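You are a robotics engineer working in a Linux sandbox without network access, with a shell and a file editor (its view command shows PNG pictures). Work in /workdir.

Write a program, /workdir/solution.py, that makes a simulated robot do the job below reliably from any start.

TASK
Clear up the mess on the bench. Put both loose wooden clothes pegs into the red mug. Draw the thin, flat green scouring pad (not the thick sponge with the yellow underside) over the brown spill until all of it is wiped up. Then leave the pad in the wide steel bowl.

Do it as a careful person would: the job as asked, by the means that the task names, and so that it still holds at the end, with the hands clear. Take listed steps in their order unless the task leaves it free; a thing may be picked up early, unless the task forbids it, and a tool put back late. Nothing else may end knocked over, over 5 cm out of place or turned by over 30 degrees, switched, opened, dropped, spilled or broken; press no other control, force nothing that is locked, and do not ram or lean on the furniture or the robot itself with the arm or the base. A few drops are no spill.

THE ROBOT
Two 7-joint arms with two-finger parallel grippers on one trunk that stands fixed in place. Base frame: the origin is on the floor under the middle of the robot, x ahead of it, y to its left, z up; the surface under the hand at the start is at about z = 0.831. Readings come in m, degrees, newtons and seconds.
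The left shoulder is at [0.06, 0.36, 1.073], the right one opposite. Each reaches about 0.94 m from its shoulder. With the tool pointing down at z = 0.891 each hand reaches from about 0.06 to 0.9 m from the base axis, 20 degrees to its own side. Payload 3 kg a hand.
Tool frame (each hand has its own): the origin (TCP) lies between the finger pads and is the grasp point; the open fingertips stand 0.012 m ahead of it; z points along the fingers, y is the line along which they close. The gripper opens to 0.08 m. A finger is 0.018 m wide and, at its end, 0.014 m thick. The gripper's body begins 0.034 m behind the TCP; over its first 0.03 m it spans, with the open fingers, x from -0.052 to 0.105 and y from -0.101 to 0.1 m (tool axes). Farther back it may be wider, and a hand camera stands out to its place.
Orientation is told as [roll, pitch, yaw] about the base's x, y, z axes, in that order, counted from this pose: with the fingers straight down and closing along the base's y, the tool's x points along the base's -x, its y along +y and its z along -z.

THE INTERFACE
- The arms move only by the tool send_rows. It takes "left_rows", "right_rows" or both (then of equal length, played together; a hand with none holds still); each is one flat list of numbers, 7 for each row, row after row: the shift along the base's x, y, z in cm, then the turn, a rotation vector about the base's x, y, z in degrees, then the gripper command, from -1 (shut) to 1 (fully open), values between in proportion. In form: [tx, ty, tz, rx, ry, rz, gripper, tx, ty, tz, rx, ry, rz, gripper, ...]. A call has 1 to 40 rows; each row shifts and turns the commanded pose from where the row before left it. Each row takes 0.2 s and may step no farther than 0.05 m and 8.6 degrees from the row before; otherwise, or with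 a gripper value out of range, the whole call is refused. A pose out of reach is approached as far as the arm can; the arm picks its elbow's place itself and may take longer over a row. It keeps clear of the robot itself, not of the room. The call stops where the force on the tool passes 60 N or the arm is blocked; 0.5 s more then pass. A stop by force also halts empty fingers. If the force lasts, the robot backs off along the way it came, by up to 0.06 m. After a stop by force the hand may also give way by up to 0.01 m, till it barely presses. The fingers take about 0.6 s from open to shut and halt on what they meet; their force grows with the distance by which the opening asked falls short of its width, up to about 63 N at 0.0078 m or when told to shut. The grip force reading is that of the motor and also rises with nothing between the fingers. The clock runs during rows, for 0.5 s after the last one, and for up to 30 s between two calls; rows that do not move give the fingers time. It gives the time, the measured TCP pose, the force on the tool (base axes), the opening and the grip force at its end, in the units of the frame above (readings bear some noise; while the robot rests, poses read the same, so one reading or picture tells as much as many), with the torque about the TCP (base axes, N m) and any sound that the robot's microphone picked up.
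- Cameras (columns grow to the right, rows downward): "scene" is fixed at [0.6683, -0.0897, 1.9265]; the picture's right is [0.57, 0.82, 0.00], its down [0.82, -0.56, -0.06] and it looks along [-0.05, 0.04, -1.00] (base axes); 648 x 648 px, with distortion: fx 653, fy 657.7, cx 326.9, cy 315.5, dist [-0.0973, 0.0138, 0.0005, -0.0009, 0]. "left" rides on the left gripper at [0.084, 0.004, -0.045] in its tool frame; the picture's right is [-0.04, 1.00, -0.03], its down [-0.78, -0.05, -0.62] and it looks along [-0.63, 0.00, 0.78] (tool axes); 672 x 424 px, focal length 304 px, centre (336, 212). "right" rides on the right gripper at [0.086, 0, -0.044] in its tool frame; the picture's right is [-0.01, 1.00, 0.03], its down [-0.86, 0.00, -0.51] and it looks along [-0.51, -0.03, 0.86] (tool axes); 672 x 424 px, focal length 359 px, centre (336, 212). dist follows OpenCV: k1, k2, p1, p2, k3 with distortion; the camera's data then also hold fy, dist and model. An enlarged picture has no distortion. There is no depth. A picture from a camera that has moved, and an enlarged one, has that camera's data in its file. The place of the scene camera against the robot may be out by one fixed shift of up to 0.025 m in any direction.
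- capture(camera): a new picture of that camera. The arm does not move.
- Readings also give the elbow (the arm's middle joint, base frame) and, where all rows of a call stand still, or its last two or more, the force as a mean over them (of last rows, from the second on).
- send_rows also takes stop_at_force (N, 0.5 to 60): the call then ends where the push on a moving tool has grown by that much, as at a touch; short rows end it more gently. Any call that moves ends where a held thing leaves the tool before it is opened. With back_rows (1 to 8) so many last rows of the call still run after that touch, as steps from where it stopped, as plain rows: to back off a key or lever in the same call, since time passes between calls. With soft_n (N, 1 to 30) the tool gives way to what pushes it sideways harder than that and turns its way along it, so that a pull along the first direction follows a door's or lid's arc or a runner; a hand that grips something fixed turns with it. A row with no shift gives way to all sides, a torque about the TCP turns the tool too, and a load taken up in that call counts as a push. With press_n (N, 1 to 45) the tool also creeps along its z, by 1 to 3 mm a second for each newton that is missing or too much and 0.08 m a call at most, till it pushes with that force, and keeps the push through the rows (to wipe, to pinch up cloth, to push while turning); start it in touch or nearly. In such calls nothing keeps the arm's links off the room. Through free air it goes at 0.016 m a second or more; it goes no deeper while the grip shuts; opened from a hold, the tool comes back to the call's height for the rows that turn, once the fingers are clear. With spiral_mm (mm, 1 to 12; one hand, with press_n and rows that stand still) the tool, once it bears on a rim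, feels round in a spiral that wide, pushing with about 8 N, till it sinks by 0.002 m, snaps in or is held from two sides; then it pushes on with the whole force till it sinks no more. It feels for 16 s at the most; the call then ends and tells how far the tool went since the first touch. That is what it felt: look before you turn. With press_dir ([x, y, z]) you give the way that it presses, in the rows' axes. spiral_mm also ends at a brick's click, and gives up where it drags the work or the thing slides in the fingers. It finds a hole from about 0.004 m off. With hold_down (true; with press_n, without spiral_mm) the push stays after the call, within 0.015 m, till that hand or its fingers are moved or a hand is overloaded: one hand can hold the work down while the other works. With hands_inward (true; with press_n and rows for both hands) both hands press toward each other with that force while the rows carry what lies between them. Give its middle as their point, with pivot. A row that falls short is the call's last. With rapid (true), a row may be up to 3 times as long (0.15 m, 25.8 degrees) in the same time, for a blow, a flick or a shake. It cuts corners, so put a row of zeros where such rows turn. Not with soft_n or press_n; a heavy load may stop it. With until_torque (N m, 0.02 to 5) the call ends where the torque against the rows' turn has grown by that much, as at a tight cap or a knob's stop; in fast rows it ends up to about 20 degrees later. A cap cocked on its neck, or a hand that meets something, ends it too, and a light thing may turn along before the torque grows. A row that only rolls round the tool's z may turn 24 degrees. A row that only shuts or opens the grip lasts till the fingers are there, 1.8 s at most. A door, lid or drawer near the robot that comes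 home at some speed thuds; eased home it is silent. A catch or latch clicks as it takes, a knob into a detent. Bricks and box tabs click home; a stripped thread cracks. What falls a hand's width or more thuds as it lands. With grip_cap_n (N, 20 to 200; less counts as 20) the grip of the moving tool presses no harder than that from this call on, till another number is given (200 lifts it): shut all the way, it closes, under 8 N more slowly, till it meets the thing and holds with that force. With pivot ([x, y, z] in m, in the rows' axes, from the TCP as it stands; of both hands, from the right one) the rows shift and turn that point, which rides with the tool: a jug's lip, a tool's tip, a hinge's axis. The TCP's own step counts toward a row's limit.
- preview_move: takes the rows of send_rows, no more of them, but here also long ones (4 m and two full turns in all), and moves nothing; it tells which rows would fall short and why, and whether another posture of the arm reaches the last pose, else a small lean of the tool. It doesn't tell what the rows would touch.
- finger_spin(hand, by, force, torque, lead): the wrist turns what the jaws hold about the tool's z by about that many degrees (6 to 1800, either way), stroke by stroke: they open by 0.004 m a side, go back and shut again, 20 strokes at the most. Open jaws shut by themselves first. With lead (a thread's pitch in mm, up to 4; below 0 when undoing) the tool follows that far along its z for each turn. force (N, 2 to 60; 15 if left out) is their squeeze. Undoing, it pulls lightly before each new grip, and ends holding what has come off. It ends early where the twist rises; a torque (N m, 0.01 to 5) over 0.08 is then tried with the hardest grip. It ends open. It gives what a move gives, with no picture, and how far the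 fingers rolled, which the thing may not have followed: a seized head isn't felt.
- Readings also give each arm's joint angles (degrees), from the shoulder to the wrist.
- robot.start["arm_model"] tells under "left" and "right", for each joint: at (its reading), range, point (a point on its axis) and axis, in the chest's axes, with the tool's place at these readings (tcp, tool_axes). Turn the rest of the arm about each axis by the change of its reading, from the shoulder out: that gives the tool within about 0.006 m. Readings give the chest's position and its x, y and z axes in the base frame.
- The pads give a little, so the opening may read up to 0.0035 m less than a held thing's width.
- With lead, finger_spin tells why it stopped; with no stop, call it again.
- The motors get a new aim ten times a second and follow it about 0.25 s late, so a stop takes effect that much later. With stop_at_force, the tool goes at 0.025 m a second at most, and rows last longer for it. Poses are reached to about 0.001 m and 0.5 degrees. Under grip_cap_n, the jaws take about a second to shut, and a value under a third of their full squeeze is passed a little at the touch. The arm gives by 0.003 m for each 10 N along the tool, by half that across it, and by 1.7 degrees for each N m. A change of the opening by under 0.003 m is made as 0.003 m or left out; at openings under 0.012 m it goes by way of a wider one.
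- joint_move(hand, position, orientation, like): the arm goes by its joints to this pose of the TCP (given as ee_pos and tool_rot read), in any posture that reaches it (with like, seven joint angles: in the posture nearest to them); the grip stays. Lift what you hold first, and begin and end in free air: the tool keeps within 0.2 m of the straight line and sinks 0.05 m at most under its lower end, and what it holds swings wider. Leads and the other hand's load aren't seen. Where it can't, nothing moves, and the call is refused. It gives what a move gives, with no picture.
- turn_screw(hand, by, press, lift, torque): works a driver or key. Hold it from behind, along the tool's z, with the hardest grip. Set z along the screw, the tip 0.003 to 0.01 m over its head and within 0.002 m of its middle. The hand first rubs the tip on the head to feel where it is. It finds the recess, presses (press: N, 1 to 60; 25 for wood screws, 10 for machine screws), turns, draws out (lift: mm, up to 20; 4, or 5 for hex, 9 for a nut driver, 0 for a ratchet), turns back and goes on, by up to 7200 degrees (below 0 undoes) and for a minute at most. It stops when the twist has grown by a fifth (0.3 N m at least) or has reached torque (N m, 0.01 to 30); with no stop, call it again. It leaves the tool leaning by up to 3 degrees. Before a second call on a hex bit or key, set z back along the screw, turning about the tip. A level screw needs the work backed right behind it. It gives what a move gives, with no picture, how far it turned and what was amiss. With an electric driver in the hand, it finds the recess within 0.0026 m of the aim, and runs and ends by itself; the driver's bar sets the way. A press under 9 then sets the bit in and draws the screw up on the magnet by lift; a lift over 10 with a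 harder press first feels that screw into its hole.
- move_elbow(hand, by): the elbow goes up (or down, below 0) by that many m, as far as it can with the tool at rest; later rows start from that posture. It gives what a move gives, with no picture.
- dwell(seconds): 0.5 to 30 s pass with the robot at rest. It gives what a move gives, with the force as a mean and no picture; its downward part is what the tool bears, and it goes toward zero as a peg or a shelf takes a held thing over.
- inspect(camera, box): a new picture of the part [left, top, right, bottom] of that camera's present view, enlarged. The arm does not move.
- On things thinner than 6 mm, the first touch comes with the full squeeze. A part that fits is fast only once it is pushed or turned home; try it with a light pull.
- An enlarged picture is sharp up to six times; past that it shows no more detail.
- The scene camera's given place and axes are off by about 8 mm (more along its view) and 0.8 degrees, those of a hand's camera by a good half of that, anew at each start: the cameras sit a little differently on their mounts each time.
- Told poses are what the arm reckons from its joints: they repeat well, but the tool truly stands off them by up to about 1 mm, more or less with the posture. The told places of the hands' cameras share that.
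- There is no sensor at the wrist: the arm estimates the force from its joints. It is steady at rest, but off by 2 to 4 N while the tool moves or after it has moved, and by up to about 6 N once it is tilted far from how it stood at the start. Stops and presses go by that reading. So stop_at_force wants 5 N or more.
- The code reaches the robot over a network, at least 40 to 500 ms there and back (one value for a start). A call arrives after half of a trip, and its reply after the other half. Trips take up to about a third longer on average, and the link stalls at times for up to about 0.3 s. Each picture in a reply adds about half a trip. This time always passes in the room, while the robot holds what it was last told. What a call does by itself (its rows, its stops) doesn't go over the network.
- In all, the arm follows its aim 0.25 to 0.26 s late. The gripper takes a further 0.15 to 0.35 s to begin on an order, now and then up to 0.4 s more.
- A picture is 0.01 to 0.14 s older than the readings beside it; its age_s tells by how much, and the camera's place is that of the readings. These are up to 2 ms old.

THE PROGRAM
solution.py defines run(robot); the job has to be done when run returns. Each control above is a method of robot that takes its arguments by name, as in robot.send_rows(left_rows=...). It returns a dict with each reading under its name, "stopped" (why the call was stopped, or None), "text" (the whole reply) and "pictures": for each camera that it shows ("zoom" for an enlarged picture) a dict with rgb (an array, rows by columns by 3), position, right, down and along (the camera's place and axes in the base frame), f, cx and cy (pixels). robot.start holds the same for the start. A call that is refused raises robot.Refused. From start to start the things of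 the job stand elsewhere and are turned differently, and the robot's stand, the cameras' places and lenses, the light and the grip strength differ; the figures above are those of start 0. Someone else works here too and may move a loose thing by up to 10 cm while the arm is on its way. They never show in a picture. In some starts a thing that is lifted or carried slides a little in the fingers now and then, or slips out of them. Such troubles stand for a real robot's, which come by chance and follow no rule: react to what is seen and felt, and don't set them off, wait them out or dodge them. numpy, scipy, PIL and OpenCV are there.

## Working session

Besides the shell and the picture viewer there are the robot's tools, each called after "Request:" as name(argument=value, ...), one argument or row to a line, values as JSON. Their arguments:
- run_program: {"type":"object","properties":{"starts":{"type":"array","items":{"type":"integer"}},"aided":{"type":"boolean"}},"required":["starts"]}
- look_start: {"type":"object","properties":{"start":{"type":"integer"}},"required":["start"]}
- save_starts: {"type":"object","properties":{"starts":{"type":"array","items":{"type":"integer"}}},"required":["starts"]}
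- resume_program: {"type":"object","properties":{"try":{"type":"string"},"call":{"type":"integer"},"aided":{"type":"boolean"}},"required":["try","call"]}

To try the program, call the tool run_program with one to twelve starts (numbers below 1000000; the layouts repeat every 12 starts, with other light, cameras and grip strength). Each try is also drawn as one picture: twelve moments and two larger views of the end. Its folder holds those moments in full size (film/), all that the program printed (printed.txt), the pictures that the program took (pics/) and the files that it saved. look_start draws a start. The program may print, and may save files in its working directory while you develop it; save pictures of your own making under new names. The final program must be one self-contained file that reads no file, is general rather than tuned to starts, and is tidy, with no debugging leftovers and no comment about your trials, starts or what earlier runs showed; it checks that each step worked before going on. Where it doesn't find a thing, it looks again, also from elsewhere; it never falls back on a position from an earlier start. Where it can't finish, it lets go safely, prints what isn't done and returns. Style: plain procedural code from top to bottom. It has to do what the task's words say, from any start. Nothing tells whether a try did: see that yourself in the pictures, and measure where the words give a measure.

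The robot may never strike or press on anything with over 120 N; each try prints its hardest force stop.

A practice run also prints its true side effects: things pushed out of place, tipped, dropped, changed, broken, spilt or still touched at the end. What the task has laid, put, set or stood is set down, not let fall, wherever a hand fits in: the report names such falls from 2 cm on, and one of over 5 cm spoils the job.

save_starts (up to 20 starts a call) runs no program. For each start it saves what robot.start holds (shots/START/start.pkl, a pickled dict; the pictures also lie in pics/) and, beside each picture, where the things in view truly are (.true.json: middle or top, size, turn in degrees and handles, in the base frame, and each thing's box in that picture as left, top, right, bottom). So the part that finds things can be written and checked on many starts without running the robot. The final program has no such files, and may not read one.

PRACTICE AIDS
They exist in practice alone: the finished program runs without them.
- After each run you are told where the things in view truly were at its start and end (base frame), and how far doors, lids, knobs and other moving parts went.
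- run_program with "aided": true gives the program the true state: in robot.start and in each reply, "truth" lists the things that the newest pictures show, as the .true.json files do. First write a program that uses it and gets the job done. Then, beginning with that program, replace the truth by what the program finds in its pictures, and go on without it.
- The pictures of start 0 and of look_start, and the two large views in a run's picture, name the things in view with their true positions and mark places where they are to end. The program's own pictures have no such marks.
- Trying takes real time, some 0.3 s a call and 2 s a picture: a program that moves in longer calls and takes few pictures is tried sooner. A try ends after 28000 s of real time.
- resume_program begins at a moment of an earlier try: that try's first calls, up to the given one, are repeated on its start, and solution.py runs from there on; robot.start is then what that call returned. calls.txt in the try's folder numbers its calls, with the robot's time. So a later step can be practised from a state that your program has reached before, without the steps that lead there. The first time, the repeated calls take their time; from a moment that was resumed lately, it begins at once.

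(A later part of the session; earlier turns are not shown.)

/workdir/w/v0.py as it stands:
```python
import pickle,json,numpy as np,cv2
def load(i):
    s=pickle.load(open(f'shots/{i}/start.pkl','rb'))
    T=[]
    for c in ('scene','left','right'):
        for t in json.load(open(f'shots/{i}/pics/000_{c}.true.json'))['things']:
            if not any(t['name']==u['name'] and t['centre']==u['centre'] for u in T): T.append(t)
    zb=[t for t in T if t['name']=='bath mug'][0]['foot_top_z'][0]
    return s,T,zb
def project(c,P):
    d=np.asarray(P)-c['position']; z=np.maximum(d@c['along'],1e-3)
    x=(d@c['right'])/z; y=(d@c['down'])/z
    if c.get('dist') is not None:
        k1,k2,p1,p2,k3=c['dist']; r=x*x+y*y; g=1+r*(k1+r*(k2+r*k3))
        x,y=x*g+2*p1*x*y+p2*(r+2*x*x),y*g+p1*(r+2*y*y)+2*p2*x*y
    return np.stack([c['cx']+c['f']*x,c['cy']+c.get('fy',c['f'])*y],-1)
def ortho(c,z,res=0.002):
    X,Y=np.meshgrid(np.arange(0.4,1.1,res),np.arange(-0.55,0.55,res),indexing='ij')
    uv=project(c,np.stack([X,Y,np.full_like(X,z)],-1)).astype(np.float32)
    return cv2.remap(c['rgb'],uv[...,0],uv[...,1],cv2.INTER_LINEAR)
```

```bash
cd /workdir && ls runs/008_start25/pics | grep png | tr '\n' ' '; grep -n "PAD\|=====" runs/008_start25/log.txt | cut -c1-60 | tr '\n' ';'; cat w/mont.py; python - <<'E'
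import sys; sys.path.insert(0,'w')
import v0,numpy as np
P=np.array([[*v0.load(i)[0]['pictures']['scene']['position'],*v0.load(i)[0]['pictures']['scene']['along'],v0.load(i)[0]['pictures']['scene']['f']] for i in range(60)])
print(P.min(0).round(2),P.max(0).round(2))
s=v0.load(0)[0]; print({k:(v if k not in('pictures','text','arm_model') else '..') for k,v in s.items()}); print(s['pictures']['scene'].keys(), s['pictures']['left'].keys()); m=s['arm_model']; print(m.keys(), m['left'].keys() if isinstance(m['left'],dict) else m['left'][:2]); print(str(m['left'])[:1500])
E
```

```text
000_left.png 000_right.png 000_scene.png 003_left.png 004_right.png 005_scene.png 006_left.png 015_right.png 017_right.png 019_right.png 022_right.png 023_left.png 031_right.png 033_right.png 035_right.png 038_right.png 039_left.png 047_right.png 051_right.png 053_right.png 055_right.png 058_right.png 3:===== A 0;10:PAD lifted tcp 98 c [-1. -0. 78.] corn [50. 49. 51. 51.] ;12:PAD down tcp 57 c [-1.  0. 37.] corn [10.  8. 10. 10.] to;14:PAD open tcp 58 c [-4. -3.  5.] corn [6. 6. 6. 6.] top 9 ;16:PAD up tcp 140 c [-6. -3.  5.] corn [6. 6. 6. 6.] top 9 w;17:===== A 1;24:PAD lifted tcp 98 c [ 0. -0. 78.] corn [48. 52. 51. 51.] ;26:PAD down tcp 59 c [-0. -0. 38.] corn [12.  9. 11. 11.] to;28:PAD open tcp 58 c [ 1. -2.  5.] corn [6. 6. 6. 6.] top 9 ;30:PAD up tcp 140 c [ 1. -2.  5.] corn [6. 6. 6. 6.] top 9 w;31:===== A 2;38:PAD lifted tcp 207 c [ -1.   1. 186.] corn [161. 160. 159;41:PAD down tcp 63 c [-0.  0. 43.] corn [14. 18. 16. 14.] to;43:PAD open tcp 63 c [ 1.  3. 44.] corn [43. 45. 45. 43.] to;45:PAD up tcp 140 c [ 0.  5. 44.] corn [43. 45. 45. 45.] top;46:PAD later tcp 140 c [ 0.  5. 44.] corn [43. 45. 45. 43.] ;import sys,cv2,numpy as np
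out,cols,W=sys.argv[1],int(sys.argv[2]),int(sys.argv[3]); fs=sys.argv[4:]
ims=[]
for f in fs:
    im=cv2.imread(f); s=W/im.shape[1]; im=cv2.resize(im,None,fx=s,fy=s,interpolation=cv2.INTER_AREA if s<1 else cv2.INTER_CUBIC)
    im=cv2.resize(im,(W,im.shape[0]))
    cv2.putText(im,'/'.join(f.split('/')[1::2])[-30:] if f.count('/')>2 else f[-24:],(3,12),0,0.4,(0,255,255),1); ims.append(im)
rows=[]
for i in range(0,len(ims),cols):
    r=ims[i:i+cols]; H=max(a.shape[0] for a in r)
    r=[np.pad(a,((0,H-a.shape[0]),(0,0),(0,0))) for a in r]+[np.zeros((H,W,3),np.uint8)]*(cols-len(r))
    rows.append(np.hstack(r))
cv2.imwrite(out,np.vstack(rows))
[ 4.700e-01 -3.400e-01  1.810e+00 -4.100e-01 -3.000e-01 -1.000e+00
  4.301e+02] [ 9.700e-01  3.300e-01  2.260e+00  1.400e-01  3.400e-01 -9.000e-01
  8.459e+02]
{'stopped': None, 'text': '..', 't': 0.0, 'left_ee_pos': [0.5812, 0.191, 1.2082], 'left_tool_rot': [0.0, 0.0, 0.0], 'left_contact_force': [0.0, 0.0, 0.0], 'left_wrist_torque': [0.0, 0.0, 0.0], 'left_width': 0.08, 'left_grip_force': 0.0, 'left_joint angles': [13.2, -2.7, 4.7, 101.5, 0.2, 81.2, 17.8], 'left_elbow': [0.1239, 0.338, 1.3919], 'right_ee_pos': [0.5224, -0.2478, 1.1862], 'right_tool_rot': [0.0, 0.0, 0.0], 'right_contact_force': [0.0, 0.0, 0.0], 'right_wrist_torque': [0.0, 0.0, 0.0], 'right_width': 0.08, 'right_grip_force': 0.1, 'right_joint angles': [6.0, -15.7, 6.8, 118.6, 1.8, 77.0, 12.0], 'right_elbow': [0.053, -0.3509, 1.3989], 'chest position': [-0.0001, 0.0001, 1.073], 'chest axes': [[1.0, 0.0001, 0.0], [-0.0001, 1.0, 0.0], [0.0, 0.0, 1.0]], 'pictures': '..', 'arm_model': '..'}
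dict_keys(['position', 'right', 'down', 'along', 'f', 'cx', 'cy', 'fy', 'dist', 'model', 'age_s', 'rgb']) dict_keys(['position', 'right', 'down', 'along', 'f', 'cx', 'cy', 'age_s', 'rgb'])
dict_keys(['left', 'right']) dict_keys(['at', 'range', 'point', 'axis', 'slides', 'tcp', 'tool_axes'])
{'at': [13.17, -2.66, 4.69, 101.46, 0.2, 81.18, 17.81], 'range': [[-164.0, 164.0], [-99.0, 99.0], [-164.0, 164.0], [6.0, 174.0], [-164.0, 164.0], [-33.0, 179.0], [-209.0, 119.0]], 'point': [[0.06, 0.36, 0.0], [0.06, 0.36, 0.0], [0.0457, 0.3633, 0.3157], [0.1241, 0.3381, 0.3195], [0.4973, 0.2177, 0.3422], [0.4973, 0.2177, 0.3422], [0.5812, 0.1908, 0.2352]], 'axis': [[0.0, 0.0, -1.0], [0.2278, 0.9737, 0.0], [0.0452, -0.0106, -0.9989], [0.3066, 0.9518, 0.0038], [-0.9408, 0.3025, 0.1531], [0.3061, 0.952, 0.0004], [-0.0004, -0.0003, 1.0]], 'slides': [False, False, False, False, False, False, False], 'tcp': [0.5812, 0.1909, 0.1352], 'tool_axes': [[-1.0, 0.0002, -0.0004], [0.0002, 1.0, 0.0003], [0.0004, 0.0003, -1.0]]}
```

```bash
cd /workdir && python w/mont.py w/a.png 3 500 runs/008_start{25,26,37}/pics/047_right.png runs/008_start{25,26,37}/pics/051_right.png runs/008_start{25,26,37}/pics/055_right.png
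```

```text
[ WARN:0@0.017] global loadsave.cpp:275 findDecoder imread_('runs/008_start26/pics/047_right.png'): can't open/read file: check file path/integrity
Traceback (most recent call last):
  File "/workdir/w/mont.py", line 5, in <module>
    im=cv2.imread(f); s=W/im.shape[1]; im=cv2.resize(im,None,fx=s,fy=s,interpolation=cv2.INTER_AREA if s<1 else cv2.INTER_CUBIC)
                          ^^^^^^^^
AttributeError: 'NoneType' object has no attribute 'shape'
```

View /workdir/w/a.png

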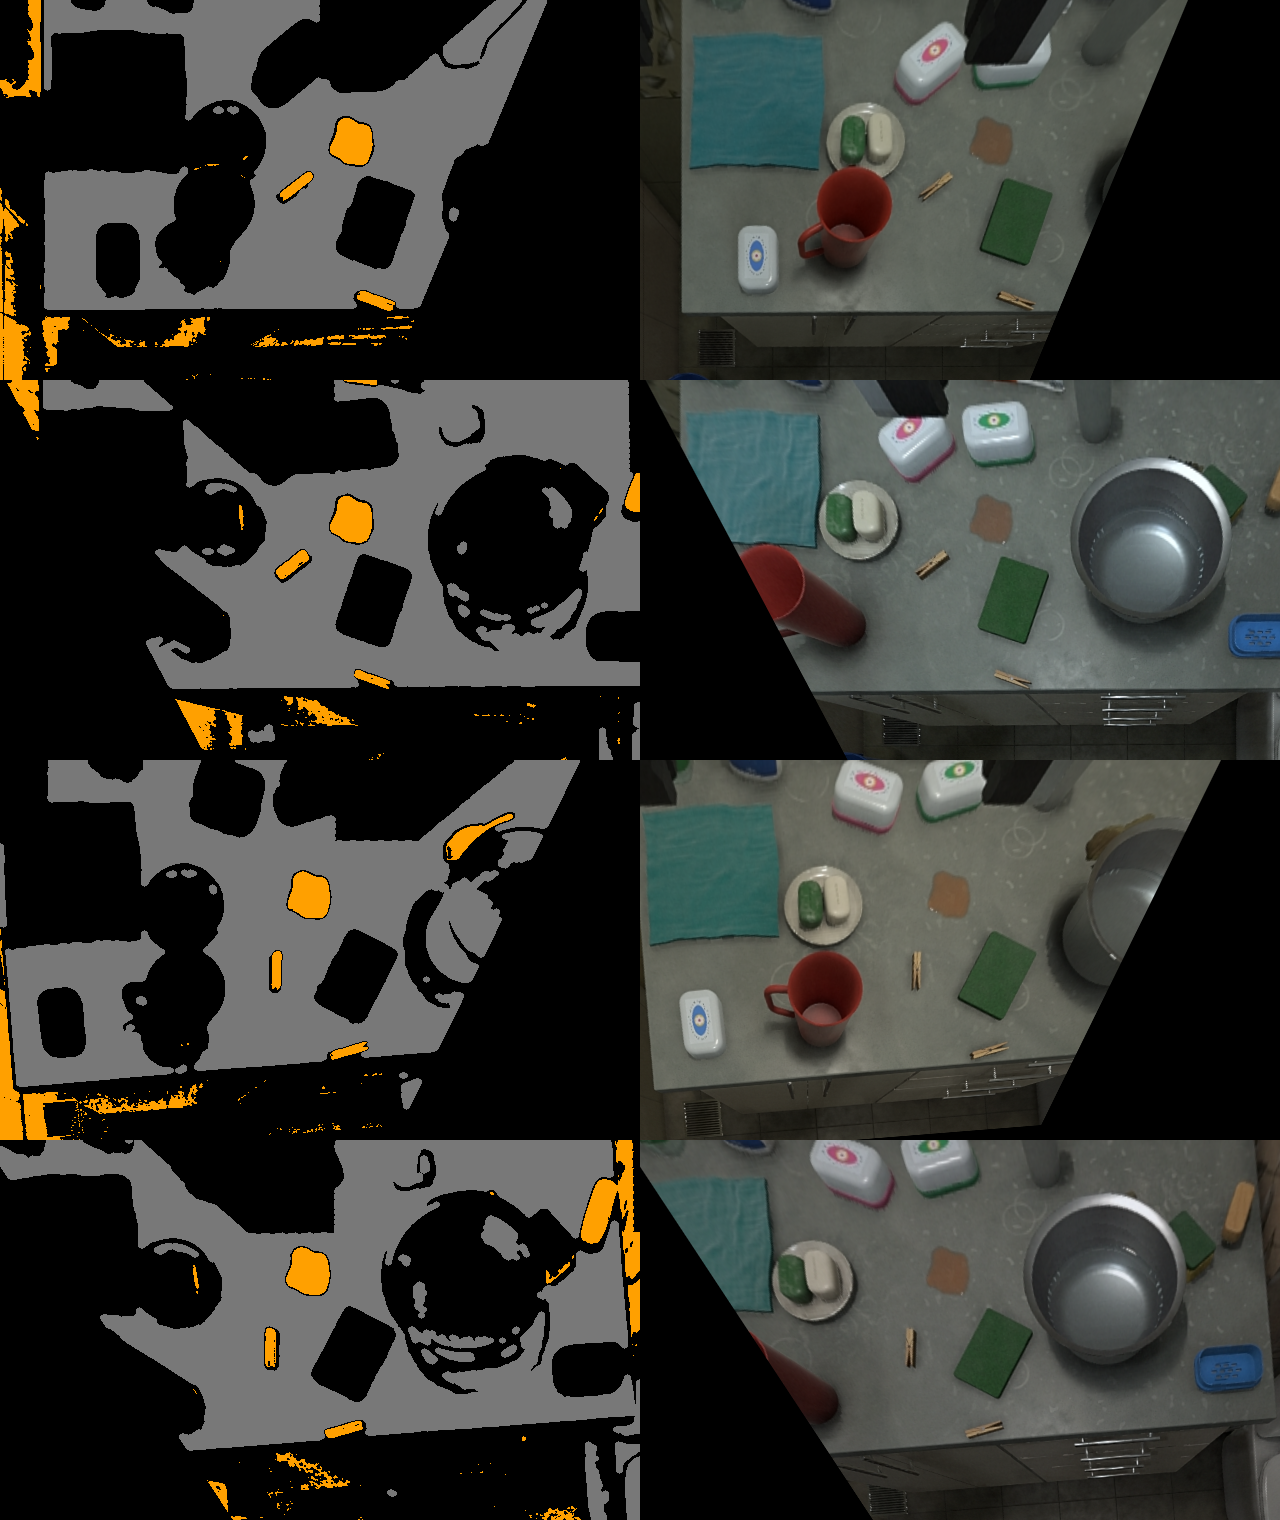

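```bash
cd /workdir && f(){ ls runs/008_start$1/pics/*right.png | tail -$2 | head -1; }; python w/mont.py w/b.png 3 440 $(f 25 5) $(f 26 5) $(f 37 5) $(f 25 1) $(f 26 1) $(f 37 1) && echo ok
```

```text
ok
```

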